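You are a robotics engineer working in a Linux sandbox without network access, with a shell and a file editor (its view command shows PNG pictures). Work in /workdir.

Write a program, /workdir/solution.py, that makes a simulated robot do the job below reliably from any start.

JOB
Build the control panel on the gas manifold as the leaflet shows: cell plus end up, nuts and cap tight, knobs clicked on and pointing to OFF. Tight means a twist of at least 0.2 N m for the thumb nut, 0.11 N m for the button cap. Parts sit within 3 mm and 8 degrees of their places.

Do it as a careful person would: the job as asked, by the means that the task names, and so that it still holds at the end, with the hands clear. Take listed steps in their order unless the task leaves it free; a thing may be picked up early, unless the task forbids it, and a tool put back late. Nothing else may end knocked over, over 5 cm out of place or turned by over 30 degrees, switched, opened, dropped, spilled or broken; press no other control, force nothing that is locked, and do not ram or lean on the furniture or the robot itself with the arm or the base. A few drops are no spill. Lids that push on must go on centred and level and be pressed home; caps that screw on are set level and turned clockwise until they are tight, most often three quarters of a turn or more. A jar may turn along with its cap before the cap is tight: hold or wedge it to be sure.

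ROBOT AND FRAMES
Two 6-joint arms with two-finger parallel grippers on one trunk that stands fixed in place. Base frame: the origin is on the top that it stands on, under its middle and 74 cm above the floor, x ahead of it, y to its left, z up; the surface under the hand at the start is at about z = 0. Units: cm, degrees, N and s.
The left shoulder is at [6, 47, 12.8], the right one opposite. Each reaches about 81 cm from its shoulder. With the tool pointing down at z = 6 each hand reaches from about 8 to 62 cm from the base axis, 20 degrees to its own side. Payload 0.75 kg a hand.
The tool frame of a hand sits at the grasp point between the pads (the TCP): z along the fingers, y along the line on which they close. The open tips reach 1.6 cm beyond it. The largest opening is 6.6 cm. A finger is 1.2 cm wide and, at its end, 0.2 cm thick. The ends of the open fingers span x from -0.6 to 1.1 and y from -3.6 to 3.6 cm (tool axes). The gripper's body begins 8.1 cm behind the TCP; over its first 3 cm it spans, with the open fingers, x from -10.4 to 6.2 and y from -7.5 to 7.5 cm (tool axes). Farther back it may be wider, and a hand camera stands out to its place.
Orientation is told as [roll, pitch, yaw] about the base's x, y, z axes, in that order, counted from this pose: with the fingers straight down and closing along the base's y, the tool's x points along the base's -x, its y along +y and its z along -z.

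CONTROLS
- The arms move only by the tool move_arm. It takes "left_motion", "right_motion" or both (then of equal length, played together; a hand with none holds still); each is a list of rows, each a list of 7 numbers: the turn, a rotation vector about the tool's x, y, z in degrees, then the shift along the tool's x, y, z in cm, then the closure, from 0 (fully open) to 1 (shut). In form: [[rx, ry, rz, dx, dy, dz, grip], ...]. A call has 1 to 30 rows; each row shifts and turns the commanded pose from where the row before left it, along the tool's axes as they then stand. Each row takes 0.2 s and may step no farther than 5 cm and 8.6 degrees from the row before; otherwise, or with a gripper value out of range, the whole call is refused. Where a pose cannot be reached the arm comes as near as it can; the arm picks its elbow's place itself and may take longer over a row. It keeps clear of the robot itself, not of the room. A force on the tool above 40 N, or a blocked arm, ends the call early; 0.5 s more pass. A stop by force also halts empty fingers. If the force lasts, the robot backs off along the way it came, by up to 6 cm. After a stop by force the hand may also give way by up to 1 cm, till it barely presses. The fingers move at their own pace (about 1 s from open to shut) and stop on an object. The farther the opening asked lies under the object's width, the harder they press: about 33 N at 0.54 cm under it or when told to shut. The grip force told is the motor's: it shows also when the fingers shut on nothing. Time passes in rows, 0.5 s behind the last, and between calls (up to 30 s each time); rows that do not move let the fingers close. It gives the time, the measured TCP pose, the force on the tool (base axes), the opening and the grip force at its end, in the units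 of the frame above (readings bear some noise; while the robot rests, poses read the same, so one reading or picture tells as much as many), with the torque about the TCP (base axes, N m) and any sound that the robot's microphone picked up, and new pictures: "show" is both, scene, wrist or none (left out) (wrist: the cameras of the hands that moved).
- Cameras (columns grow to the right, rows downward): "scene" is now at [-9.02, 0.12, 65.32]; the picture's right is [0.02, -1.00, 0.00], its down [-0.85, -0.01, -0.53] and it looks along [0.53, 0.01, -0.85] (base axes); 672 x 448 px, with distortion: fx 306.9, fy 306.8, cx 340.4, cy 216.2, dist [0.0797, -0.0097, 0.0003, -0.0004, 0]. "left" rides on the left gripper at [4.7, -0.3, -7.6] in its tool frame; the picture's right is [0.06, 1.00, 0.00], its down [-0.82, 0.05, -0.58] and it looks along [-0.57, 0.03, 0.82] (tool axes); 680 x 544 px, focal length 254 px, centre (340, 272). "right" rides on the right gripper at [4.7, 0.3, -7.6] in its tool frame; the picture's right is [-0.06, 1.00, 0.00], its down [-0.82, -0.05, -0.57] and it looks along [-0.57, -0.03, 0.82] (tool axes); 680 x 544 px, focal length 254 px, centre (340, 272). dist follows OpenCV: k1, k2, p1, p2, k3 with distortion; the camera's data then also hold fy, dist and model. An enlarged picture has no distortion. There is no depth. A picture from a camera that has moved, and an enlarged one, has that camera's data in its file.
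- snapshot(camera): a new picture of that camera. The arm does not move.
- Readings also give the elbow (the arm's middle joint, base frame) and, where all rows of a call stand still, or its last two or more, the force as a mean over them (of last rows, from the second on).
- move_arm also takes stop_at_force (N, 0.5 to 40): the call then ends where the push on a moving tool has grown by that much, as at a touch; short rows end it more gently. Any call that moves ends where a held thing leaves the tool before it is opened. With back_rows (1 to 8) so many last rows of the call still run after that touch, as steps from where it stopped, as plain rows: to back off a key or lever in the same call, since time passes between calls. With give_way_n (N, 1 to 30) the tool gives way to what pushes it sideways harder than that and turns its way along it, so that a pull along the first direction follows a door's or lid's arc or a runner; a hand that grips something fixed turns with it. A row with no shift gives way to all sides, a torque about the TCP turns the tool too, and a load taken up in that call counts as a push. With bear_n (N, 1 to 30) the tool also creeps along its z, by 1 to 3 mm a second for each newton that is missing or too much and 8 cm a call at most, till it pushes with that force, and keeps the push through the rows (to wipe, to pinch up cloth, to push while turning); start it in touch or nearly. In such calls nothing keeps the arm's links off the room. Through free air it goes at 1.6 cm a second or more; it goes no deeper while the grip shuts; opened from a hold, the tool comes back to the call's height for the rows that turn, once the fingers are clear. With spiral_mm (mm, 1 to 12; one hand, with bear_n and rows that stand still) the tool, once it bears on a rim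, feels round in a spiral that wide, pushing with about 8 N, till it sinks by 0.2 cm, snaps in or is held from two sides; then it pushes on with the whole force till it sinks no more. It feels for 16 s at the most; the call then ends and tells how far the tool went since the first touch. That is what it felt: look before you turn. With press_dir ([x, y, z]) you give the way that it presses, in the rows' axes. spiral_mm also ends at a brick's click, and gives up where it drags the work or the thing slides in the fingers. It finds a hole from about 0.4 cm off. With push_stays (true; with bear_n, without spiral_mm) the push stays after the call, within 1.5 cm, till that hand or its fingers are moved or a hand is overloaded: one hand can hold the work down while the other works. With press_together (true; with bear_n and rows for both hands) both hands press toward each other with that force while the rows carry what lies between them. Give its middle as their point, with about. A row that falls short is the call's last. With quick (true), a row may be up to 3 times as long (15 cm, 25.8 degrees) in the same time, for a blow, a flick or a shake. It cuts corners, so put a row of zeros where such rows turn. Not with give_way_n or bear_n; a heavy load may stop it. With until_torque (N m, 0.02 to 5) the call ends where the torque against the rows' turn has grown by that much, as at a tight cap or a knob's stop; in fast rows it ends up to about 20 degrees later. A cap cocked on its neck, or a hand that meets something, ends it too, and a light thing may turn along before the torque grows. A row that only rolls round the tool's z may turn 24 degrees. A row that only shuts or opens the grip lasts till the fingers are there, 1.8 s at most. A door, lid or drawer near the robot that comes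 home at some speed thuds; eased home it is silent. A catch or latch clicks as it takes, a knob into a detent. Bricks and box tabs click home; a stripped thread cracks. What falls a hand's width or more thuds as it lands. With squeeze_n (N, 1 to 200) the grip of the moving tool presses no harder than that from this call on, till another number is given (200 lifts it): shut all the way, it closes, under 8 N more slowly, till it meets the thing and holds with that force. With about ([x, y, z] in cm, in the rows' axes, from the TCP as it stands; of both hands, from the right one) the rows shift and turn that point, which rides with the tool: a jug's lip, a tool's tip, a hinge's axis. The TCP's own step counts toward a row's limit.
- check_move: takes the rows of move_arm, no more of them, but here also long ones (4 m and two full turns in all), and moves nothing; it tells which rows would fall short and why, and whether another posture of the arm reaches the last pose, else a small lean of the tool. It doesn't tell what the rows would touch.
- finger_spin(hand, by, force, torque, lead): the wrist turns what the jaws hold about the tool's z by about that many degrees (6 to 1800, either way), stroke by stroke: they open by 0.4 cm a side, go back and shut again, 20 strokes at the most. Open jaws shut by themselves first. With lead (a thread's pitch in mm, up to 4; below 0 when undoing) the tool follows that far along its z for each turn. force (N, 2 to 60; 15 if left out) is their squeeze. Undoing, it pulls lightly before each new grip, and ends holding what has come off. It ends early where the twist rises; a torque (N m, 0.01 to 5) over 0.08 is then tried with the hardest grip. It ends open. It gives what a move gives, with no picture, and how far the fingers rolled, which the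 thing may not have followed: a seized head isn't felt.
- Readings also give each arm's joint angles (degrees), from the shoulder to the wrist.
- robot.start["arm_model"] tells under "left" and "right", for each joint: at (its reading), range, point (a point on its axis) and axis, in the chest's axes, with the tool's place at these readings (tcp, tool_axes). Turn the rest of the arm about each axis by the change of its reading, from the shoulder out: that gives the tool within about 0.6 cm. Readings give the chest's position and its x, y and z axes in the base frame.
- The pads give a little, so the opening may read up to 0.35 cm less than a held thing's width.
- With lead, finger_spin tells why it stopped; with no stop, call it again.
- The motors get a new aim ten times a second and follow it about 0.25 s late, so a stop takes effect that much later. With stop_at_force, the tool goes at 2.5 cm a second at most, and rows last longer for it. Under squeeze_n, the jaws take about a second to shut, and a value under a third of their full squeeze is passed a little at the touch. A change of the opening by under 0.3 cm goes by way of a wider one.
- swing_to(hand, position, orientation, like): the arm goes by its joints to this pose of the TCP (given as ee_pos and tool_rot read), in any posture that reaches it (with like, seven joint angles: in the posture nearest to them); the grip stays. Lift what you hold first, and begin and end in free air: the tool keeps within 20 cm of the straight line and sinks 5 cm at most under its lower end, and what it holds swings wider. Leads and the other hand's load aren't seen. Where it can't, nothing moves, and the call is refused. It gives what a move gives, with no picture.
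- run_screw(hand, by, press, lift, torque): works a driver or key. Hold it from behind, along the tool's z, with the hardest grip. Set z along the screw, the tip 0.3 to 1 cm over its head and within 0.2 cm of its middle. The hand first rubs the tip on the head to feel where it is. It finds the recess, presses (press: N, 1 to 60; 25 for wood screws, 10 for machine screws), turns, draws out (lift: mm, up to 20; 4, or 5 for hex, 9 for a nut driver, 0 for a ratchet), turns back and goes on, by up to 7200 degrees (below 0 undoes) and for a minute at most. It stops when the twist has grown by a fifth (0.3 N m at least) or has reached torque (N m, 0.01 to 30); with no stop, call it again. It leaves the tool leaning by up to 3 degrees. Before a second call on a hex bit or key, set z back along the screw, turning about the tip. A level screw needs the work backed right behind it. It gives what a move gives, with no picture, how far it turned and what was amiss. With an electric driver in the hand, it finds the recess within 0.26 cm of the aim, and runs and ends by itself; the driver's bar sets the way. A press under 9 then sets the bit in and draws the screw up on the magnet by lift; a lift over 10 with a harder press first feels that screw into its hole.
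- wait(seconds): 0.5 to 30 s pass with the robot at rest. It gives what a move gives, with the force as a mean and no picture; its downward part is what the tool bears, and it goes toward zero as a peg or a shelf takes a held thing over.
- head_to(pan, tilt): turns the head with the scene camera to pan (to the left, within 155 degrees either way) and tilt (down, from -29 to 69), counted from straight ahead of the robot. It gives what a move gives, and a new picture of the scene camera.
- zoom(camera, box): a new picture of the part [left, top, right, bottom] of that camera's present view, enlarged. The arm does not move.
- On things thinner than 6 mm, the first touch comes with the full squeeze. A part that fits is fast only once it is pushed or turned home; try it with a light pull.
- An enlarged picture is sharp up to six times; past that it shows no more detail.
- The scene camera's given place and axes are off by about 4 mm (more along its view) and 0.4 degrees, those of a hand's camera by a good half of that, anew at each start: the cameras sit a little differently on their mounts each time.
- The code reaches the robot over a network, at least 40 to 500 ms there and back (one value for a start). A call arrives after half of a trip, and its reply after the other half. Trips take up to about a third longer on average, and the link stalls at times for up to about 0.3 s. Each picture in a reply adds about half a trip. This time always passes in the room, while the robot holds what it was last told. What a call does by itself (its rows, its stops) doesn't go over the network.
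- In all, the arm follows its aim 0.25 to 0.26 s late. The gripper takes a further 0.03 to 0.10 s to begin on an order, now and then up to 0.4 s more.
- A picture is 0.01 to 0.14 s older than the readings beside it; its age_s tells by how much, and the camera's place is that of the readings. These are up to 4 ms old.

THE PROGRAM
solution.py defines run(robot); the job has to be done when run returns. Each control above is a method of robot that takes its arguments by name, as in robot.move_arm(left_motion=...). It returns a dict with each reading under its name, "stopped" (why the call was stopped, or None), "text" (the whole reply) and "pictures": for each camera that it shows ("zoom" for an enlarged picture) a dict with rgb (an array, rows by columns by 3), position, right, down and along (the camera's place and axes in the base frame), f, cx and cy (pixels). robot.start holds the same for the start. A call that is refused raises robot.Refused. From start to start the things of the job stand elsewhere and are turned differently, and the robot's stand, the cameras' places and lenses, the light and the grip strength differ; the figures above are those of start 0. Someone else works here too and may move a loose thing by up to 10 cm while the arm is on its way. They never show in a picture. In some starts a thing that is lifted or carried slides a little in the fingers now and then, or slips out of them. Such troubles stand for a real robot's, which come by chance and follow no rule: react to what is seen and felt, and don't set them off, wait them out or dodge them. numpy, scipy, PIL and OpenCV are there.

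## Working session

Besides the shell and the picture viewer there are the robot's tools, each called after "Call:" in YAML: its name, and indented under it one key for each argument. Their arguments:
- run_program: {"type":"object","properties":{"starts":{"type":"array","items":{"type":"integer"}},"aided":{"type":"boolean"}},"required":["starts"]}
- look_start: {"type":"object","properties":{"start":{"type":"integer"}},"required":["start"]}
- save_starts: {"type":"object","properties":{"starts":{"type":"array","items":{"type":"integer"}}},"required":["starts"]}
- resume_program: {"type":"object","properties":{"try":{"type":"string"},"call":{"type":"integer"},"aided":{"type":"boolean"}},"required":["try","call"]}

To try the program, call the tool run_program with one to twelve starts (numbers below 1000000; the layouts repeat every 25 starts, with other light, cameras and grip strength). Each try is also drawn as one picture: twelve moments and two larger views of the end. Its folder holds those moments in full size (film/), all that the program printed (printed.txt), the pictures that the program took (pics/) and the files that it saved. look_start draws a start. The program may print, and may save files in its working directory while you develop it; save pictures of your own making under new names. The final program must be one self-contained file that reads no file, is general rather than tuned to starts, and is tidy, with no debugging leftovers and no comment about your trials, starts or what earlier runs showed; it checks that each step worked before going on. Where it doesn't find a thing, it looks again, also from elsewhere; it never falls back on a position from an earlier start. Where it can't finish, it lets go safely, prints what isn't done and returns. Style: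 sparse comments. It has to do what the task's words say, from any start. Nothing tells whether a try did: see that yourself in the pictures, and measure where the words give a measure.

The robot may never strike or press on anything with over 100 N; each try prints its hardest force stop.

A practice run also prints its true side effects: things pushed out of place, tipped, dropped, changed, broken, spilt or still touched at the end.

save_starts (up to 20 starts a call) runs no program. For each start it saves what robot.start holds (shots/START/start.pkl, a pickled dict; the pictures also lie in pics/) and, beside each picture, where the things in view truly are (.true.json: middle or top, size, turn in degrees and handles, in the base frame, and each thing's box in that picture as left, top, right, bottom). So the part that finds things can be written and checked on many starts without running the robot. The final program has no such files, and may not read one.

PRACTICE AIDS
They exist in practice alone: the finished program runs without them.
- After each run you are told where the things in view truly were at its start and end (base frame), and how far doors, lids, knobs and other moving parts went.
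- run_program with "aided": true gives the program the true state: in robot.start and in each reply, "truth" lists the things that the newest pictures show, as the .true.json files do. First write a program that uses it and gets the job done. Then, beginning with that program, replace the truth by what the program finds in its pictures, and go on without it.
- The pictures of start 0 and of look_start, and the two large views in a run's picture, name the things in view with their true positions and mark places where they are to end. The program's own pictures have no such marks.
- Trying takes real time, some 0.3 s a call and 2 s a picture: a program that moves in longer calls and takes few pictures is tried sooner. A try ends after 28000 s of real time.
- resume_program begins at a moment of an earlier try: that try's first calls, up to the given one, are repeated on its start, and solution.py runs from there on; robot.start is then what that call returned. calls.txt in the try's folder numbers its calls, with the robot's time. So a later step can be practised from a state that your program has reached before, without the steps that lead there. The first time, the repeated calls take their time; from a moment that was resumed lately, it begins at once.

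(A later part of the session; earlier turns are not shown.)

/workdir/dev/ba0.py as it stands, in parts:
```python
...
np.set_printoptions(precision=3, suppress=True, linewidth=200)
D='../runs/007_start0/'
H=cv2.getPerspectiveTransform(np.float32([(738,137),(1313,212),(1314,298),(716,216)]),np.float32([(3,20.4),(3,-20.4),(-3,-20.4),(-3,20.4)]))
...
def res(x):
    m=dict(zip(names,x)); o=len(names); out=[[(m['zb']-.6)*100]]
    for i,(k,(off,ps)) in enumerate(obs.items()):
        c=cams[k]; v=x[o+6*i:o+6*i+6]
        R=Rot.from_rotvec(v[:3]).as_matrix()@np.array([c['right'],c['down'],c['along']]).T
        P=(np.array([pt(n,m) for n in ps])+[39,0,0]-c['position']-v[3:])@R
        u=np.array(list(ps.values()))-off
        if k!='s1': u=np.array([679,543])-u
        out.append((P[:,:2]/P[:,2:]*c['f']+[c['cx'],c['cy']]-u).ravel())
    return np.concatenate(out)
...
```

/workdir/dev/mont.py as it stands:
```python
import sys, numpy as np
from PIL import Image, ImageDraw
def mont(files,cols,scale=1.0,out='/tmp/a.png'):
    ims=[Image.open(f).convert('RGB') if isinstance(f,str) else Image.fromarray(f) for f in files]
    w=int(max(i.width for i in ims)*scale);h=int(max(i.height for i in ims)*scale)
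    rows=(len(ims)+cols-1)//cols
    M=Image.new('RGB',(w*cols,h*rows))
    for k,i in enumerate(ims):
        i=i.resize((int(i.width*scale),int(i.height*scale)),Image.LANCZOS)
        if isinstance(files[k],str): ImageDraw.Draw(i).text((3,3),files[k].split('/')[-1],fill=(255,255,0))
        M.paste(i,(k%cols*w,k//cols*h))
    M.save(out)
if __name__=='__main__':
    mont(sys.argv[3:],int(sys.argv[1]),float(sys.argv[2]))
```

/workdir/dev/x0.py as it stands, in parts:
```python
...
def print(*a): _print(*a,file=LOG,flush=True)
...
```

View /tmp/a.png

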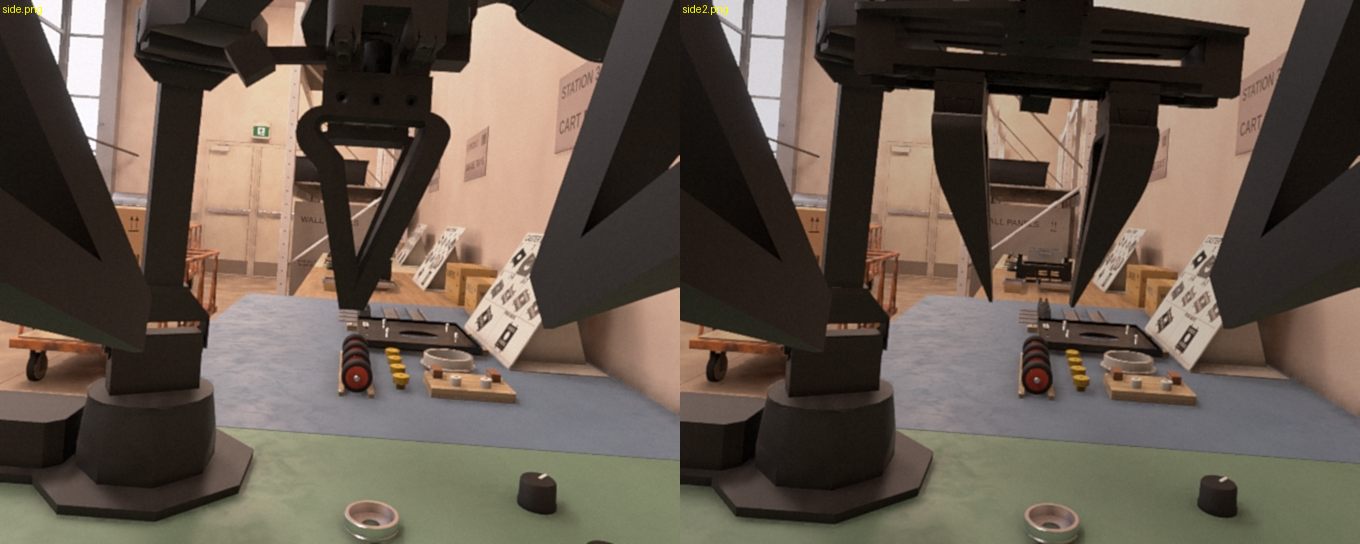

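```bash
cd /workdir/dev; cat > p1_geom.py <<'EOF'
"""Builds the burner panel: valves, fascia, thumb nuts, dial rings, knobs, cell and button cap.

Lengths are in cm, angles in degrees, poses are 4 x 4 matrices.
"""
import itertools

import cv2
import numpy as np
from scipy import ndimage
from scipy.optimize import least_squares
from scipy.spatial.transform import Rotation

# ---------------------------------------------------------------- geometry

X, Y, Z = np.eye(3)
DOWN = np.diag([-1.0, 1.0, -1.0])
inv = np.linalg.inv
norm = np.linalg.norm


def unit(v):
    return v / np.maximum(norm(v, axis=-1, keepdims=True), 1e-9)


def wrap(angle):
    return (angle + 180) % 360 - 180


def turn(vector):
    return Rotation.from_rotvec(vector, degrees=True).as_matrix()


def turn_of(R):
    return Rotation.from_matrix(R[:3, :3]).as_rotvec(degrees=True)


def pose(p=(0, 0, 0), R=None):
    T = np.eye(4)
    T[:3, 3] = p
    if R is not None:
        T[:3, :3] = R
    return T


def flat_pose(x, y, z=0.0, yaw=0.0):
    return pose((x, y, z), turn(yaw * Z))


def shifted(T, d):
    return pose(T[:3, 3] + d, T[:3, :3])


def nudged(T, v):
    """T shifted by v[:3] and turned about its own origin by v[3:], both in the outer axes."""
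    return pose(T[:3, 3] + v[:3], turn(v[3:]) @ T[:3, :3])


def gap(A, B):
    """The nudge that takes B to A."""
    return np.r_[A[:3, 3] - B[:3, 3], turn_of(A[:3, :3] @ B[:3, :3].T)]


def apply(T, P):
    return np.asarray(P, float) @ T[:3, :3].T + T[:3, 3]


def heading(v):
    return float(np.degrees(np.arctan2(v[1], v[0])))


def angle_between(a, b):
    return float(np.degrees(np.arccos(np.clip(unit(a) @ unit(b), -1, 1))))


def swing(a, b):
    """The shortest rotation that takes direction a to b."""
    return turn(unit(np.cross(a, b)) * angle_between(a, b))


def tool_axes(yaw, lean=0.0):
    """Fingers down, camera looking along yaw; lean swings the fingertips forward."""
    return turn(yaw * Z) @ turn(-lean * Y) @ DOWN


EOF
cat > p2_shapes.py <<'EOF'
# ---------------------------------------------------------------- shapes

def line(a, b, step):
    a, b = np.asarray(a, float), np.asarray(b, float)
    n = max(2, int(norm(b - a) / step))
    return a + np.outer((np.arange(n) + 0.5) / n, b - a), np.tile(unit(b - a), (n, 1))


def circle(centre, r, step):
    a = np.linspace(0, 2 * np.pi, max(12, int(2 * np.pi * r / step)), endpoint=False)
    return (np.asarray(centre, float) + r * np.c_[np.cos(a), np.sin(a), 0 * a],
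            np.c_[-np.sin(a), np.cos(a), 0 * a])


def blocks(planes, P, eye):
    """Which sight lines from P to the eye pass through the convex body N x <= b."""
    N, b = planes
    start, rate = P @ N.T - b, (eye - P) @ N.T
    t = -start / np.where(np.abs(rate) < 1e-9, 1e-9, rate)
    enter = np.where(rate < 0, t, 0).max(1)
    leave = np.where(rate >= 0, t, 1).min(1)
    return leave > enter + 1e-6


class Prism:
    """An upright convex prism; its edges may be rounded."""

    def __init__(self, outline, z0, z1, bevel=0.0, foot=False):
        V = np.c_[np.asarray(outline, float), np.zeros(len(outline))]
        side = unit(np.cross(np.roll(V, -1, 0) - V, Z))
        self.planes = np.r_[side, [Z, -Z]], np.r_[(side * V).sum(1), z1, -z0] - 0.02 - 0.45 * bevel
        before = np.roll(side, 1, 0)
        V = V - bevel * (side + before) / (1 + (side * before).sum(1, keepdims=True))
        low, high = V + (z0 + bevel) * Z, V + (z1 - bevel) * Z
        self.bevel, self.rims = bevel, []
        for i in range(len(V)):
            j = (i + 1) % len(V)
            self.rims += [(high[i], high[j], Z, side[i]), (low[i], high[i], before[i], side[i])]
            if foot:
                self.rims.append((low[i], low[j], -Z, side[i]))

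    def edges(self, eye, step):
        for a, b, n1, n2 in self.rims:
            sight = unit(eye - (a + b) / 2)
            f1, f2 = sight @ n1, sight @ n2
            if max(f1, f2) < 0 or norm(b - a) < step:
                continue
            if min(f1, f2) <= 0:
                out = unit(np.cross(b - a, sight))
                out = self.bevel * out * np.sign(out @ (n1 + n2))
                yield (*line(a + out, b + out, step), 1.0)
            elif min(f1, f2) > 0.2:
                out = self.bevel * unit(n1 + n2)
                yield (*line(a + out, b + out, step), 0.3 if self.bevel else 0.7)

    def hides(self, P, eye):
        return blocks(self.planes, P, eye)


def box(x0, x1, y0, y1, z0, z1, **options):
    return Prism([(x0, y0), (x1, y0), (x1, y1), (x0, y1)], z0, z1, **options)


class Lathe:
    """A convex turned body from (radius, height) pairs; a bore makes it a cup open at the top."""

    def __init__(self, profile, frame=None, bore=None, foot=True):
        self.profile, self.bore, self.foot = profile, bore, foot
        self.frame = np.eye(4) if frame is None else frame
        self.back = inv(self.frame)
        a = np.linspace(0, 2 * np.pi, 16, endpoint=False)
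        N, b = [[Z, -Z]], [[profile[-1][1] - 0.02, -profile[0][1] - 0.02]]
        for (r0, z0), (r1, z1) in zip(profile, profile[1:]):
            slope = (r1 - r0) / (z1 - z0)
            N.append(np.c_[np.cos(a), np.sin(a), np.full(16, -slope)])
            b.append(np.full(16, 0.98 * r0 - 0.02 - slope * z0))
        self.planes = np.concatenate(N), np.concatenate(b)

    def edges(self, eye, step):
        e = apply(self.back, eye)
        found = []
        slopes = [(r1 - r0) / (z1 - z0) for (r0, z0), (r1, z1) in zip(self.profile, self.profile[1:])]
        for i, (r, z) in enumerate(self.profile):
            if i == 0 and not self.foot:
                continue
            P, T = circle((0, 0, z), r, step)
            sight, radial = e - P, P * (1, 1, 0) / r
            below = -sight[:, 2] if i == 0 else (sight * (radial - slopes[i - 1] * Z)).sum(1)
            above = sight[:, 2] if i == len(slopes) else (sight * (radial - slopes[i] * Z)).sum(1)
            rim, crease = below * above <= 0, (below > 0) & (above > 0)
            found += [(P[rim], T[rim], 1.0), (P[crease], T[crease], 0.4)]
        for (r0, z0), (r1, z1), slope in zip(self.profile, self.profile[1:], slopes):
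            c = (r0 + slope * (e[2] - z0)) / max(np.hypot(e[0], e[1]), 1e-6)
            if abs(c) < 1 and z1 - z0 > step:
                for a in np.arctan2(e[1], e[0]) + np.arccos(c) * np.array([1, -1]):
                    d = np.array([np.cos(a), np.sin(a), 0])
                    found.append((*line(r0 * d + z0 * Z, r1 * d + z1 * Z, step), 1.0))
        if self.bore and e[2] > self.profile[-1][1]:
            found.append((*circle((0, 0, self.profile[-1][1]), self.bore, step), 0.8))
        for P, T, w in found:
            yield apply(self.frame, P), T @ self.frame[:3, :3].T, w

    def hides(self, P, eye):
        P, e = apply(self.back, P), apply(self.back, eye)
        hidden = blocks(self.planes, P, e)
        top = self.profile[-1][1]
        if self.bore and e[2] > top:
            through = P + (e - P) * ((top - P[:, 2]) / (e[2] - P[:, 2] + 1e-9))[:, None]
            hidden &= np.maximum(norm(through[:, :2], axis=1), norm(P[:, :2], axis=1)) > self.bore
        return hidden


class Mark:
    """A hole's rim or a painted outline on a face that looks up (or down)."""

    def __init__(self, centre, radius=None, outline=None, facing=1, weight=1.0):
        self.centre, self.radius, self.outline = np.asarray(centre, float), radius, outline
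        self.facing, self.weight = facing, weight

    def edges(self, eye, step):
        if unit(eye - self.centre)[2] * self.facing < 0.15:
            return
        if self.radius:
            yield (*circle(self.centre, self.radius, step / 2), self.weight)
        else:
            V = self.centre + np.c_[self.outline, np.zeros(len(self.outline))]
            for a, b in zip(V, np.roll(V, -1, 0)):
                yield (*line(a, b, step / 2), self.weight)

    def hides(self, P, eye):
        return np.zeros(len(P), bool)


class Shape:
    """Bodies in one frame, and further shapes at poses in it."""

    def __init__(self, bodies, attached=()):
        self.members = [(body, np.eye(4)) for body in bodies]
        for shape, T in attached:
            self.members += [(body, T @ U) for body, U in shape.members]

    def hides(self, P, eye):
        hidden = np.zeros(len(P), bool)
        for body, T in self.members:
            back = inv(T)
            hidden |= body.hides(apply(back, P), apply(back, eye))
        return hidden

    def edges(self, eye, step):
        """Points, tangents and weights of the edges seen from the eye."""
        found = [(apply(T, P), D @ T[:3, :3].T, np.full(len(P), w)) for body, T in self.members
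                 for P, D, w in body.edges(apply(inv(T), eye), step)]
        P, D, w = (np.concatenate(column) for column in zip(*found))
        seen = ~self.hides(P, eye)
        return P[seen], D[seen], w[seen]


EOF
cat > p4_fit.py <<'EOF'
# ---------------------------------------------------------------- fitting shapes to pictures

class View:
    """A picture with its camera's pose; `blind` marks the pixels that the robot covers."""

    def __init__(self, picture, camera=None):
        rgb = picture['rgb']
        self.f, self.c = picture['f'], np.array([picture['cx'], picture['cy']])
        if 'dist' in picture:
            K = np.array([[self.f, 0, self.c[0]], [0, picture['fy'], self.c[1]], [0, 0, 1]])
            flat = np.array([[self.f, 0, self.c[0]], [0, self.f, self.c[1]], [0, 0, 1]])
            rgb = cv2.undistort(rgb, K, np.array(picture['dist'], float), None, flat)
        self.rgb = rgb
        self.size = np.array(rgb.shape[1::-1])
        self.camera = camera_of(picture) if camera is None else camera
        self.blind = np.zeros(rgb.shape[:2], np.uint8)
        self.cover = []
        log = np.log(cv2.GaussianBlur(rgb.astype(np.float32), (0, 0), 0.7) + 14)
        r, g, b = log[..., 0], log[..., 1], log[..., 2]
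        self.tones = cv2.merge([(r + g + b) / 3, 1.6 * (r - g), 0.8 * (g - b)])

    @property
    def eye(self):
        return self.camera[:3, 3]

    def project(self, P):
        Q = apply(inv(self.camera), P)
        return Q[..., :2] / np.maximum(Q[..., 2:], 0.3) * self.f + self.c

    def ray(self, uv):
        uv = np.asarray(uv, float)
        return unit(np.concatenate([(uv - self.c) / self.f, np.ones_like(uv[..., :1])], -1)) @ self.camera[:3, :3].T

    def on_level(self, uv, z):
        d = self.ray(uv)
        return self.eye + d * (z - self.eye[2]) / np.minimum(d[..., 2:], -0.02)

    def scale_at(self, p):
        return self.f / max(apply(inv(self.camera), p)[2], 2.0)

    def shows(self, uv, margin=3):
        inside = ((uv >= margin) & (uv < self.size - 1 - margin)).all(-1)
        u, v = np.moveaxis(np.clip(uv, 0, self.size - 1).astype(int), -1, 0)
        return inside & (self.blind[v, u] == 0)

    def edges(self, shape, T, step):
        """The shape's edge samples that this view shows, in the shape's frame."""
        P, D, w = shape.edges(apply(inv(T), self.eye), step)
        W = apply(T, P)
        keep = self.shows(self.project(W)) & (apply(inv(self.camera), W)[:, 2] > 2)
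        for other, U in self.cover:
            keep &= ~other.hides(apply(inv(U), W), apply(inv(U), self.eye))
        return P[keep], D[keep], w[keep]

    def normals(self, W, D):
        uv = self.project(W)
        along = unit(self.project(W + 0.02 * D) - uv)
        return uv, along[:, ::-1] * (1, -1)

    def contrast(self, uv, normal, reach):
        """Edge strength at whole-pixel offsets from -reach to reach along each normal."""
        offsets = np.arange(-reach - 1, reach + 2)
        along = normal[:, ::-1] * (1, -1)
        total = 0
        for side in (-1.5, 0, 1.5):
            at = ((uv + side * along)[:, None] + offsets[:, None] * normal[:, None]).astype(np.float32)
            total = total + cv2.remap(self.tones, at, None, cv2.INTER_LINEAR, borderMode=cv2.BORDER_REPLICATE)
        return norm(total[:, 2:] - total[:, :-2], axis=-1) / 3

    def edge_maps(self, blur):
        """Soft maps of where edges of eight directions lie."""
        tones = cv2.GaussianBlur(self.tones, (0, 0), max(0.6, blur / 3))
        gx, gy = (cv2.Sobel(tones, cv2.CV_32F, *d, scale=max(1, blur / 3) / 4) for d in ((1, 0), (0, 1)))
        size = np.sqrt((gx * gx + gy * gy).sum(-1)) + 1e-6
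        maps = []
        for a in np.arange(8) * np.pi / 8:
            share = ((np.float32(np.cos(a)) * gx + np.float32(np.sin(a)) * gy) ** 2).sum(-1) / size ** 2
            strength = cv2.GaussianBlur(share ** 4 * size ** 2 / (size ** 2 + 0.012), (0, 0), blur / 2)
            maps.append(strength - cv2.blur(strength, (int(6 * blur) | 1,) * 2))
        return np.array(maps) * (self.blind == 0)


def camera_of(picture):
    axes = np.array([picture['right'], picture['down'], picture['along']]).T
    return pose(picture['position'], Rotation.from_matrix(axes).as_matrix())


class Fit:
    """A fitted pose, the share of its edges that were found, and the information on its nudge."""

    def __init__(self, T, share=0.0, count=0, information=None):
        self.T, self.share, self.count, self.information = T, share, count, information


def search(view, shape, poses, blur, step, best=1):
    """The poses (all near the first) whose edges lie best on the picture's."""
    P, D, w = view.edges(shape, poses[0], step)
    if len(P) < 8:
        return [poses[0]]
    maps = view.edge_maps(blur)
    poses = np.array(poses)
    scores = []
    for chunk in np.array_split(poses, len(poses) // 400 + 1):
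        W = np.einsum('kij,nj->kni', chunk[:, :3, :3], P) + chunk[:, None, :3, 3]
        uv = view.project(W)
        d = view.project(W + 0.02 * np.einsum('kij,nj->kni', chunk[:, :3, :3], D)) - uv
        k = np.round(np.arctan2(d[..., 1], d[..., 0]) * 8 / np.pi + 4).astype(int) % 8
        u, v = np.moveaxis(np.clip(np.round(uv), 0, view.size - 1).astype(int), -1, 0)
        scores.append((maps[k, v, u] * view.shows(uv)) @ w)
    return list(poses[np.argsort(-np.concatenate(scores))[:best]])


def refine(views, shape, T, spread, reach=8, step=0.3, prior=None):
    """Pulls the shape's edges onto those in the views; spread is the doubt on each part of a nudge."""
    prior = T if prior is None else prior
    stiffness = np.diag(1 / np.square(np.maximum(spread, 1e-4)))
    for window in np.geomspace(reach, 1.5, 7):
        rows, found, total = [], 0.0, 0.0
        for view in views:
            P, D, w = view.edges(shape, T, step)
            if not len(P):
                continue
            uv, n = view.normals(apply(T, P), D @ T[:3, :3].T)
            span = int(2 * window) + 2
            g = view.contrast(uv, n, span)
            offsets = np.arange(-span + 1, span)
            mid = g[:, 1:-1]
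            clear = mid ** 2 / (mid ** 2 + 0.012)
            peak = (mid >= g[:, :-2]) & (mid >= g[:, 2:])
            k = (peak * clear * mid ** 0.3 * np.exp(-0.5 * (offsets / window) ** 2)).argmax(1)
            i = np.arange(len(k))
            a, b, c = g[i, k], g[i, k + 1], g[i, k + 2]
            at = offsets[k] + np.clip(0.5 * (a - c) / np.minimum(a - 2 * b + c, -1e-6), -0.5, 0.5)
            rows.append((view, P, n, uv + at[:, None] * n, w * clear[i, k] * peak[i, k]))
            found += (w * peak[i, k] * (b > 0.05) * (np.abs(at) < 1.8)).sum()
            total += w.sum()
        if total < 6:
            return Fit(prior)
        for _ in range(3):
            H, slope = np.zeros((6, 6)), np.zeros(6)
            for view, P, n, target, w in rows:
                W = apply(T, P)
                Q = apply(inv(view.camera), W)
                miss = ((view.project(W) - target) * n).sum(1)
                pull = np.c_[n, -(n * Q[:, :2]).sum(1) / Q[:, 2]] * view.f / Q[:, 2:] @ view.camera[:3, :3].T
                J = np.c_[pull, np.radians(np.cross(W - T[:3, 3], pull))]
                weight = w / (1 + (miss / (0.6 * window)) ** 2) ** 2 * min(1, 40 / w.sum().clip(1)) / (0.5 * window) ** 2
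                H += J.T @ (J * weight[:, None])
                slope += J.T @ (weight * miss)
            T = nudged(T, -np.linalg.solve(H + stiffness, slope + stiffness @ gap(T, prior)))
    return Fit(T, found / total, total, H)


def grid(T, spans, steps):
    """T itself, then nudges of it on a grid."""
    axes = [np.arange(-int(s / d), int(s / d) + 1) * d for s, d in zip(spans, steps)]
    v = np.r_[np.zeros((1, 6)), np.array(list(itertools.product(*axes)))]
    poses = np.tile(T, (len(v), 1, 1))
    poses[:, :3, 3] += v[:, :3]
    poses[:, :3, :3] = turn(v[:, 3:]) @ T[:3, :3]
    return poses


EOF
cat > devlib.py <<'EOF'
import pickle, glob, json, sys, os, time
from PIL import Image
from mont import mont
HERE=os.path.dirname(os.path.abspath(__file__))
for _f in sorted(glob.glob(HERE+'/p[0-9]*.py')): exec(compile(open(_f).read(),_f,'exec'))
np.set_printoptions(precision=2, suppress=True, linewidth=220)
def draw(view,items,step=0.15,flip=False,up=1):
    im=cv2.resize(view.rgb,None,fx=up,fy=up,interpolation=cv2.INTER_CUBIC)
    im[cv2.resize(view.blind,None,fx=up,fy=up)>0,2]=90
    for (shape,T),col in zip(items,itertools.cycle([(0,255,255),(255,0,255),(255,255,0)])):
        P,D,w=view.edges(shape,T,step)
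        for u in (view.project(apply(T,P))+.5)*up-.5: im[int(round(u[1])),int(round(u[0]))]=col
    return im[::-1,::-1] if flip else im
EOF
cat > fitdims.py <<'EOF'
from devlib import *
names=dict(L=20.6,W=3.28,zb=.6,zr=2.85,rw=1.2,ra=16,rb=-9.2,hr=.5,tx0=-1.65,tx1=-1.4,tw=.95,tz=4,px0=1.6,px1=2.3,py0=.63,py1=.97,pz=4.2,ty=-13.36,tubez=6.4,tr=1.1,tb=.75,cr=1.25,cz=1.9,sy=18.64,sz=6.6,xz=5.0,xr=.85,sr=.3)
def build(m):
    g=type('G',(),m)
    B=[box(-g.W,g.W,-g.L,g.L,0,g.zb,bevel=.06,foot=True),box(-g.rw,g.rw,g.rb,g.ra,g.zb,g.zr,bevel=.06,foot=True),
       Lathe([(g.tr,g.cz),(g.tr,g.tubez)],flat_pose(0,g.ty),bore=g.tb,foot=False),Lathe([(g.cr,g.zb),(g.cr,g.cz)],flat_pose(0,g.ty))]
    for y in(13.6,6.8,0,-6.8):
        B+=[Mark((0,y,g.zr),g.hr),box(g.tx0,g.tx1,y-g.tw,y+g.tw,g.zb,g.tz,bevel=.05,foot=True),box(g.px0,g.px1,y+g.py0,y+g.py1,g.zb,g.pz,bevel=.05),box(g.px0,g.px1,y-g.py1,y-g.py0,g.zb,g.pz,bevel=.05)]
    a=np.radians(np.arange(6)*60)
    for y in(g.sy,-g.sy):
        B+=[Prism(np.c_[g.xr*np.cos(a),y+g.xr*np.sin(a)],g.zb,g.xz,foot=True),Lathe([(g.sr,g.xz),(g.sr,g.sz-.12),(g.sr-.09,g.sz)],flat_pose(0,y),foot=False)]
    return Shape(B)
def fit_dims(build,m,views,Ts,step,fixed=(),iters=5,reach=5):
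    keys=[k for k in m if k not in fixed]
    for it in range(iters):
        sh=build(m); A=np.eye(len(keys))/0.15**2; b=np.zeros(len(keys)); sh2=[build({**m,k:m[k]+.004}) for k in keys]; out=[]
        for i,v in enumerate(views):
            f=refine([v],sh,Ts[i],[3,3,3,8,8,8],reach=reach,step=step); T=Ts[i]=f.T; out.append(round(float(f.share),2))
            P,D,w=v.edges(sh,T,step); W=apply(T,P); uv,n=v.normals(W,D@T[:3,:3].T)
            win=max(2,reach-it); span=2*win
            g=v.contrast(uv,n,span); off=np.arange(-span+1,span); mid=g[:,1:-1]; peak=(mid>=g[:,:-2])&(mid>=g[:,2:]); cl=mid**2/(mid**2+.012)
            k=(peak*cl*mid**.3*np.exp(-.5*(off/win)**2)).argmax(1); ii=np.arange(len(k)); a_,b_,c_=g[ii,k],g[ii,k+1],g[ii,k+2]
            at=off[k]+np.clip(.5*(a_-c_)/np.minimum(a_-2*b_+c_,-1e-6),-.5,.5); w=w*cl[ii,k]/(1+(at/(.7*win))**2)**2
            from scipy.spatial import cKDTree
            J=[]
            for s2 in sh2:
                P2,D2,_=s2.edges(apply(inv(T),v.eye),step); d,j=cKDTree(np.c_[P2,D2]).query(np.c_[P,D])
                dP=P2[j]-P; dP-=D*(dP*D).sum(1,keepdims=True); dP[d>.02]=0
                J.append(((v.project(apply(T,P+dP))-uv)*n).sum(1)/.004)
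            J=np.array(J).T; Jp=np.array([((v.project(apply(nudged(T,e*1e-3),P))-uv)*n).sum(1)/1e-3 for e in np.eye(6)]).T
            sw=np.sqrt(w)[:,None]; Q,_=np.linalg.qr(Jp*sw); Jr=J*sw; Jr-=Q@(Q.T@Jr); r=at*sw[:,0]; r-=Q@(Q.T@r)
            A+=Jr.T@Jr; b+=Jr.T@r
        d=np.linalg.solve(A,b)
        for k,x in zip(keys,d): m[k]+=x
    print(out); print({k:round(float(x),3) for k,x in m.items()})
    return m
if __name__=='__main__':
    D='../runs/007_start0/'
    ba={'s1':[1.085,-0.253,0.584,0.493,-1.535,-2.935],'m11':[1.731,0.319,0.975,-0.936,-0.245,-0.858],'m5':[0.245,-2.353,6.028,-1.066,0.8,-1.771],'m10':[1.724,1.211,0.426,-0.987,-0.17,-0.854],'m8':[1.164,0.727,-0.335,-1.176,-0.607,-0.701],'m7':[2.1,0.845,0.109,-0.958,-0.593,-0.658],'m1':[2.815,-1.911,5.257,-1.597,0.42,-1.611],'m2':[-0.601,-4.115,5.808,-0.804,1.417,-1.191]}
    views=[];Ts=[]
    for k,v in ba.items():
        V=View(pickle.load(open(D+k+'.pkl','rb'))); c=nudged(V.camera,np.r_[v[3:],v[:3]]); c[:3,3]=(c[:3,3]-[39,0,.6])*1.0303+[0,0,.6]; V.camera=c
        views.append(V); Ts.append(np.eye(4))
    m=fit_dims(build,dict(names),views,Ts,.12,iters=7)
    mont([draw(views[i],[(build(m),Ts[i])],flip=True,step=.08) for i in(3,4,5,6,7,1)],3)
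EOF
time python3 fitdims.py
```

```text
[0.86, 0.9, 0.93, 0.77, 0.89, 0.8, 0.88, 0.92]
{'L': 20.672, 'W': 3.315, 'zb': 0.444, 'zr': 2.585, 'rw': 1.203, 'ra': 15.988, 'rb': -9.124, 'hr': 0.465, 'tx0': -1.695, 'tx1': -1.373, 'tw': 0.977, 'tz': 3.809, 'px0': 1.635, 'px1': 2.259, 'py0': 0.615, 'py1': 0.943, 'pz': 3.953, 'ty': -13.325, 'tubez': 6.163, 'tr': 1.069, 'tb': 0.744, 'cr': 1.274, 'cz': 1.775, 'sy': 18.639, 'sz': 6.395, 'xz': 4.815, 'xr': 0.798, 'sr': 0.292}
real	0m53.706s
user	0m55.790s
sys	0m0.231s
```

View /tmp/a.png

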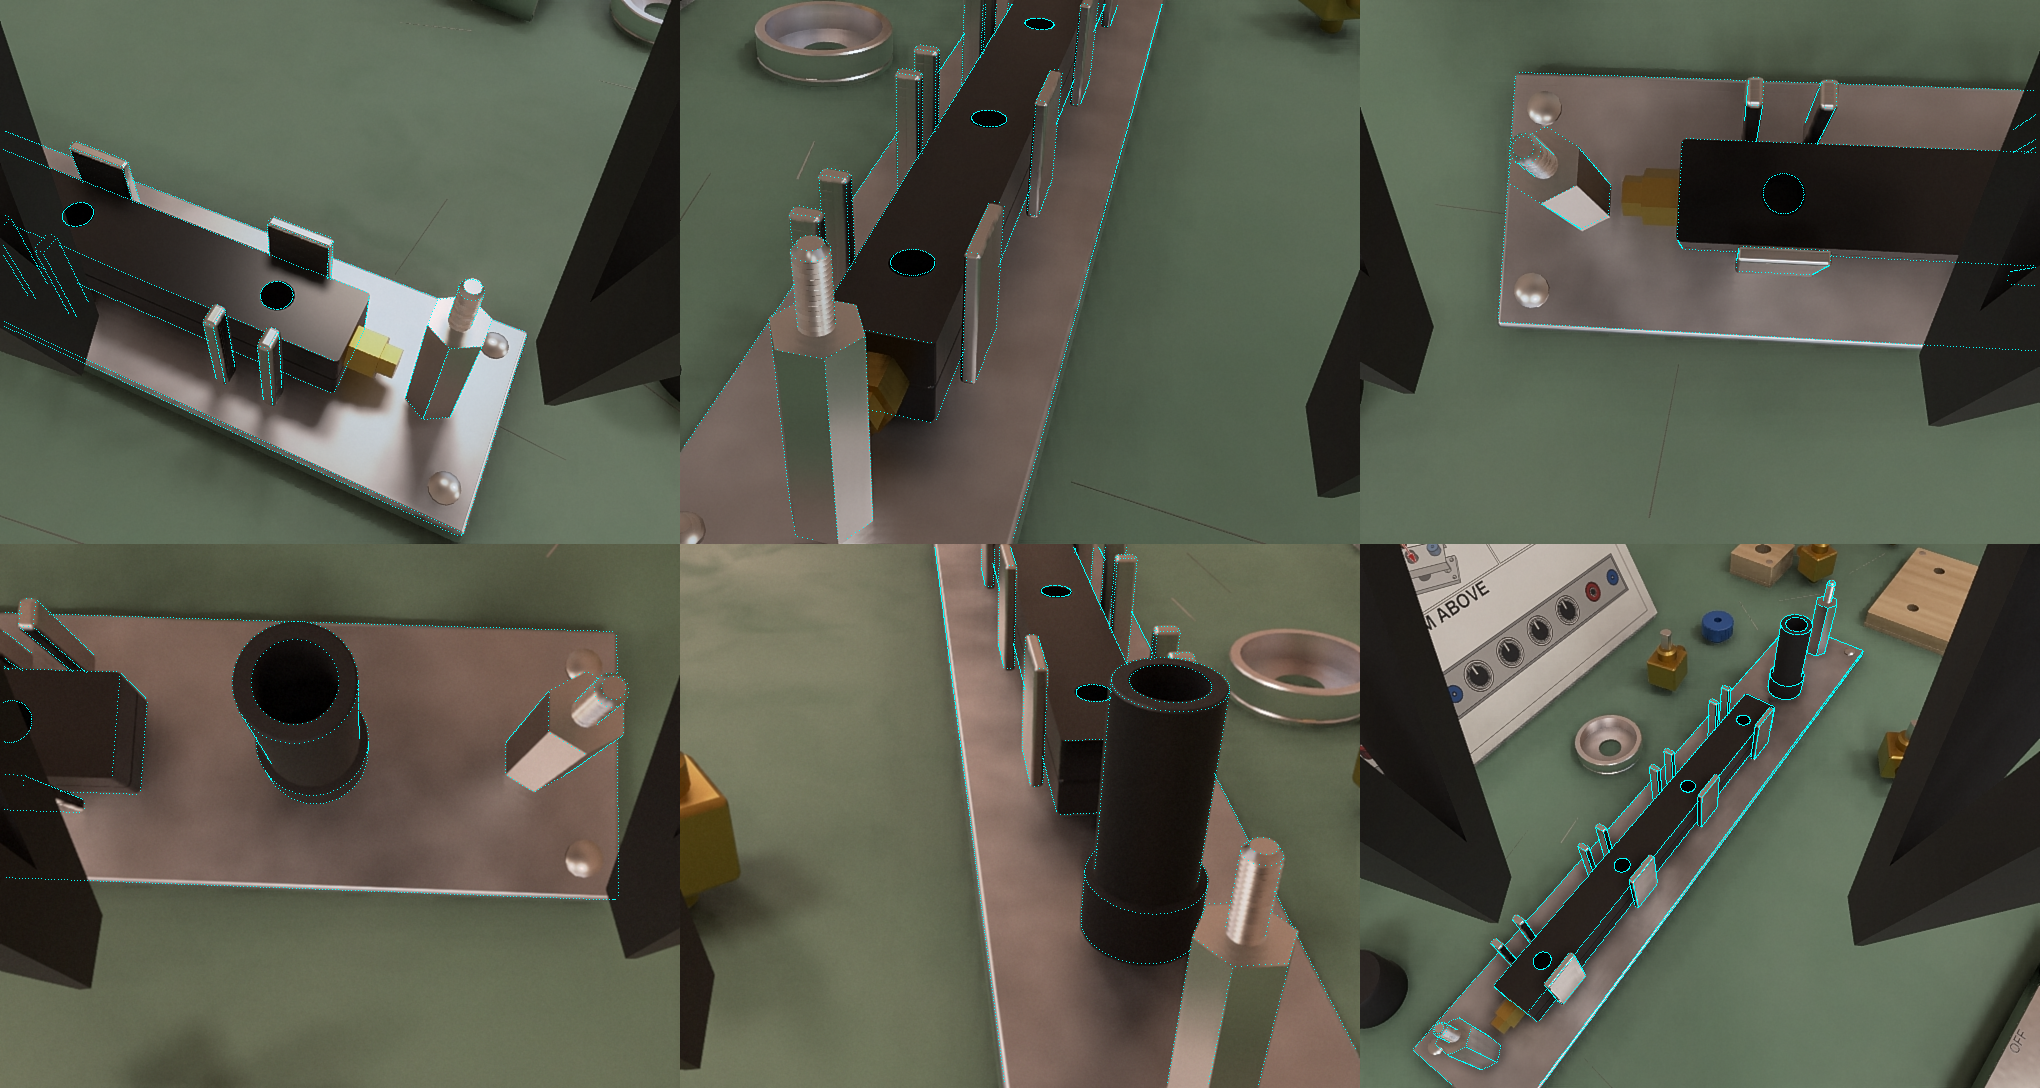

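```bash
cd /workdir/dev; cat > fitparts.py <<'EOF'
from fitdims import *
def G(m): return type('G',(),m)
def valve(m):
    g=G(m); a=np.radians(np.linspace(-g.fa,g.fa,11))
    return Shape([box(-1.2,1.2,-1.2,1.2,g.b0,g.b1,bevel=.15,foot=True),Lathe([(g.sr-.13,0),(g.sr,.15),(g.sr,g.b0)]),
      Lathe([(g.cr,g.b1),(g.cr,g.c1-.18),(g.cr-.18,g.c1)]),Prism(np.c_[g.hr*np.cos(a),g.hr*np.sin(a)],g.c1,g.top),
      Lathe([(g.nr,1.2),(g.nr,g.n1),(g.n2,2.6)],pose((0,0,g.nz),turn(90*Y)))])
def valve(m):
    g=G(m)
    return Shape([box(-1.2,1.2,-1.2,1.2,g.b0,g.b1,bevel=.15,foot=True),Lathe([(g.sr-.13,0),(g.sr,.15),(g.sr,g.b0)]),
      Lathe([(g.cr,g.b1),(g.cr,g.c1-.18),(g.cr-.18,g.c1)]),Lathe([(g.hr,g.c1),(g.hr,g.top)],foot=False),
      Lathe([(g.nr,1.2),(g.nr,g.n1),(g.n2,2.6)],pose((0,0,g.nz),turn(90*Y)))])
def ring(m):
    g=G(m); return Shape([Lathe([(2.4,0),(2.4,g.h)],bore=g.b),Mark((0,0,g.fl),g.hr)])
def knob(m):
    g=G(m); return Shape([Lathe([(1.8,0),(g.rt,g.h)]),Mark((0,0,g.h),outline=[(g.a,-g.w),(g.b,-g.w),(g.b,g.w),(g.a,g.w)])])
def nut(m):
    g=G(m); return Shape([Lathe([(1.3,0),(1.3,g.h)]),Mark((0,0,g.h),g.hr)])
def cap(m):
    g=G(m); return Shape([Lathe([(1.5,0),(1.5,g.h1),(g.rt,g.h)]),Lathe([(g.br,g.h),(g.br,g.bh)])])
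def cell(m):
    g=G(m); return Shape([Lathe([(.71,0),(.71,g.a),(.71,g.b),(.71,g.h)]),Lathe([(g.nr,g.h),(g.nr,g.h+.12)])])
def fascia(m):
    g=G(m); return Shape([box(-3,3,-20.4,20.4,0,1.8,foot=True)]+[Mark((0,y,1.8),g.hr) for y in(13.6,6.8,0,-6.8)]+[Mark((0,g.ty,1.8),g.tr),Mark((0,g.sy,1.8),g.sr),Mark((0,-g.sy,1.8),g.sr)])
ims=[]
def do(build,m,files,T0,step=.06,yaw=0,blur=10,flip=True):
    views=[View(pickle.load(open('../runs/'+f+'.pkl','rb'))) for f in files]; Ts=[]; sh=build(m)
    for v,T in zip(views,T0):
        c=v.camera[:3,:3]; cands=[]
        for dz in(-1,0,1):
            T1=shifted(T,dz*unit(T[:3,3]-v.eye))
            gs=[nudged(T1,np.r_[a*c[:,0]+b*c[:,1],0,0,y]) for y in([0,-8,8] if yaw else [0]) for a in np.arange(-2,2.01,.06) for b in np.arange(-2,2.01,.06)]
            cands.append(refine([v],sh,search(v,sh,[T1]+gs,blur,.15)[0],[2,2,2,5,5,10],reach=14,step=step))
        Ts.append(max(cands,key=lambda f:f.share).T)
    m=fit_dims(build,m,views,Ts,step,reach=7,iters=6)
    for v,T in zip(views,Ts): ims.append(draw(v,[(build(m),T)],flip=flip,step=.04))
    return views,Ts
s='006_start0/'
vs,Ts=do(valve,dict(b0=.8,b1=3.0,sr=.42,cr=.72,c1=3.8,hr=.38,top=5.2,nr=.46,n1=2.25,n2=.25,nz=1.9),[s+'valve',s+'valve2',s+'valve3'],[flat_pose(29.7,-10.2,0,119)]*3,yaw=1)
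do(ring,dict(h=1.2,b=2.05,fl=.2,hr=.82),[s+'ring',s+'ring2',s+'ring3'],[flat_pose(48.1,-1.5)]+[flat_pose(28.7,38.8)]*2)
do(knob,dict(rt=1.55,h=2.55,a=.25,b=1.5,w=.11),['004_start0/knob'],[flat_pose(35,26.2,0,-80)],yaw=1)
do(nut,dict(h=1.65,hr=.32),[s+'nut'],[flat_pose(30.5,-44.3)])
do(cap,dict(h1=1.9,rt=1.3,h=2.1,br=.72,bh=2.4),[s+'cap'],[flat_pose(59.2,-36.6)])
do(cell,dict(a=3.7,b=4.65,h=4.92,nr=.24),[s+'cell'],[flat_pose(52.5,-39.4)])
do(fascia,dict(hr=.85,ty=-13.33,tr=1.17,sy=18.64,sr=.38),['007_start0/s2'],[flat_pose(14.6,-3.3,0,-7)],blur=4,flip=False)
mont(ims,4,.7)
EOF
time python3 fitparts.py
```

```text
[0.8, 0.84, 0.88]
{'b0': 0.839, 'b1': 3.051, 'sr': 0.444, 'cr': 0.753, 'c1': 3.872, 'hr': 0.396, 'top': 5.14, 'nr': 0.503, 'n1': 2.332, 'n2': 0.28, 'nz': 1.835}
[0.72, 0.98, 0.58]
{'h': 1.377, 'b': 2.096, 'fl': 0.337, 'hr': 0.845}
[0.77]
{'rt': 1.604, 'h': 2.317, 'a': 0.292, 'b': 1.612, 'w': 0.04}
[0.64]
{'h': 1.181, 'hr': 0.33}
[0.71]
{'h1': 1.912, 'rt': 1.343, 'h': 2.052, 'br': 0.739, 'bh': 2.273}
[0.81]
{'a': 3.158, 'b': 4.191, 'h': 4.695, 'nr': 0.198}
[0.86]
{'hr': 0.824, 'ty': -13.351, 'tr': 1.163, 'sy': 18.684, 'sr': 0.325}
real	0m47.308s
user	0m50.599s
sys	0m0.625s
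```

View /tmp/a.png

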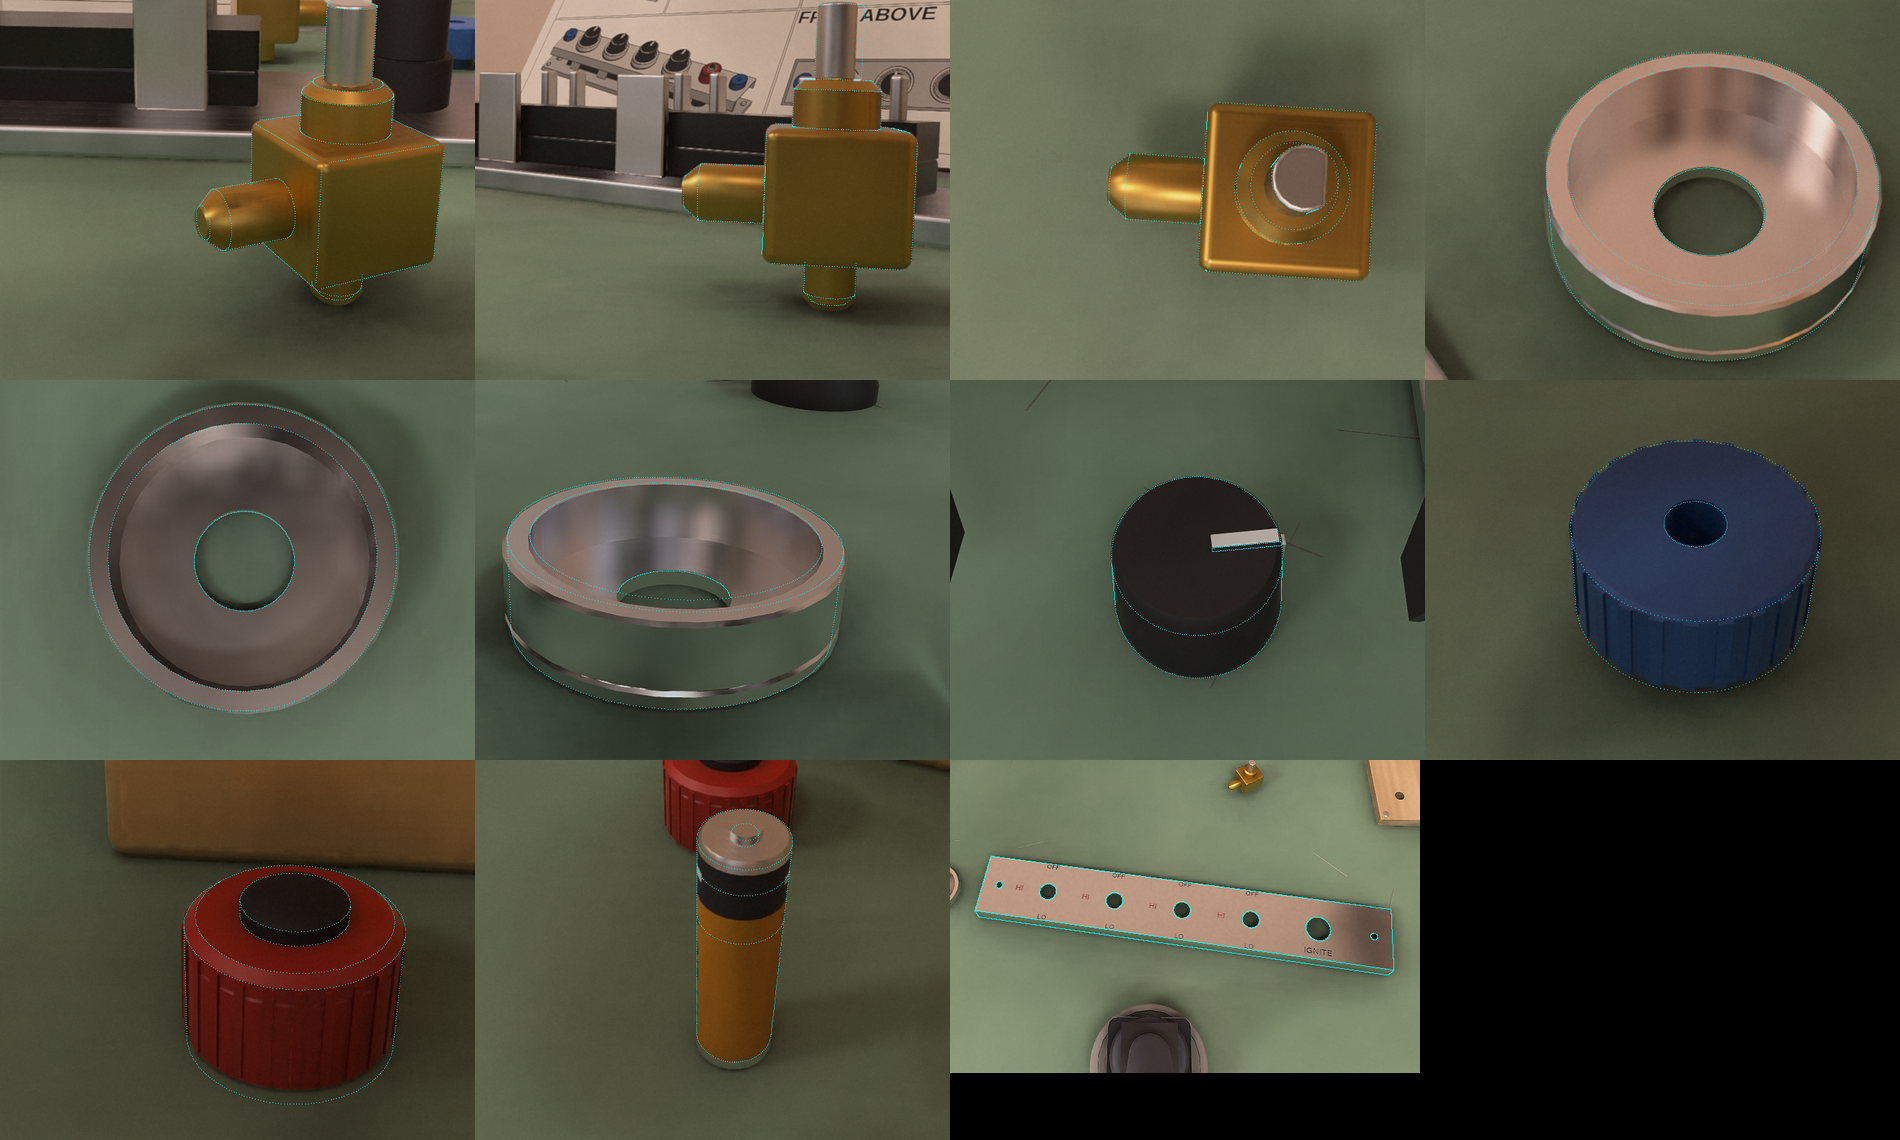

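```bash
cd /workdir/dev; cat > /tmp/m.py <<'EOF'
import sys; sys.path.insert(0,'/workdir/dev')
from devlib import *
S,D=pickle.load(open('../runs/008_start0/D.pkl','rb'))
ims=[]
for tag,h,cmd,l,p in D:
    if tag=='grip':
        print(l['left_grip_width'])
        T=pose(l['left_ee_pos'],Rotation.from_euler('xyz',l['left_tool_rot'],degrees=True).as_matrix()@DOWN)
        print(np.round(inv(T)@camera_of(p),4).tolist())
        im=((p['rgb']/255.)**.6*255).astype(np.uint8)
        for k in range(0,680,50): im[::4,k]=(0,255,255)
        for k in range(0,544,50): im[k,::4]=(0,255,255)
        ims.append(im)
mont(ims,3)
EOF
python3 /tmp/m.py
```

```text
6.6
[[0.0602, -0.8161, -0.5748, 4.7275], [0.9982, 0.0487, 0.0354, -0.2997], [-0.0009, -0.5758, 0.8176, -7.4801], [0.0, 0.0, 0.0, 1.0]]
3.3
[[0.0597, -0.8162, -0.5747, 4.7345], [0.9982, 0.0482, 0.0352, -0.2998], [-0.001, -0.5758, 0.8176, -7.4785], [0.0, 0.0, 0.0, 1.0]]
0.0
[[0.0587, -0.816, -0.575, 4.7314], [0.9983, 0.0472, 0.035, -0.28], [-0.0014, -0.5761, 0.8174, -7.4971], [0.0, 0.0, 0.0, 1.0]]
```

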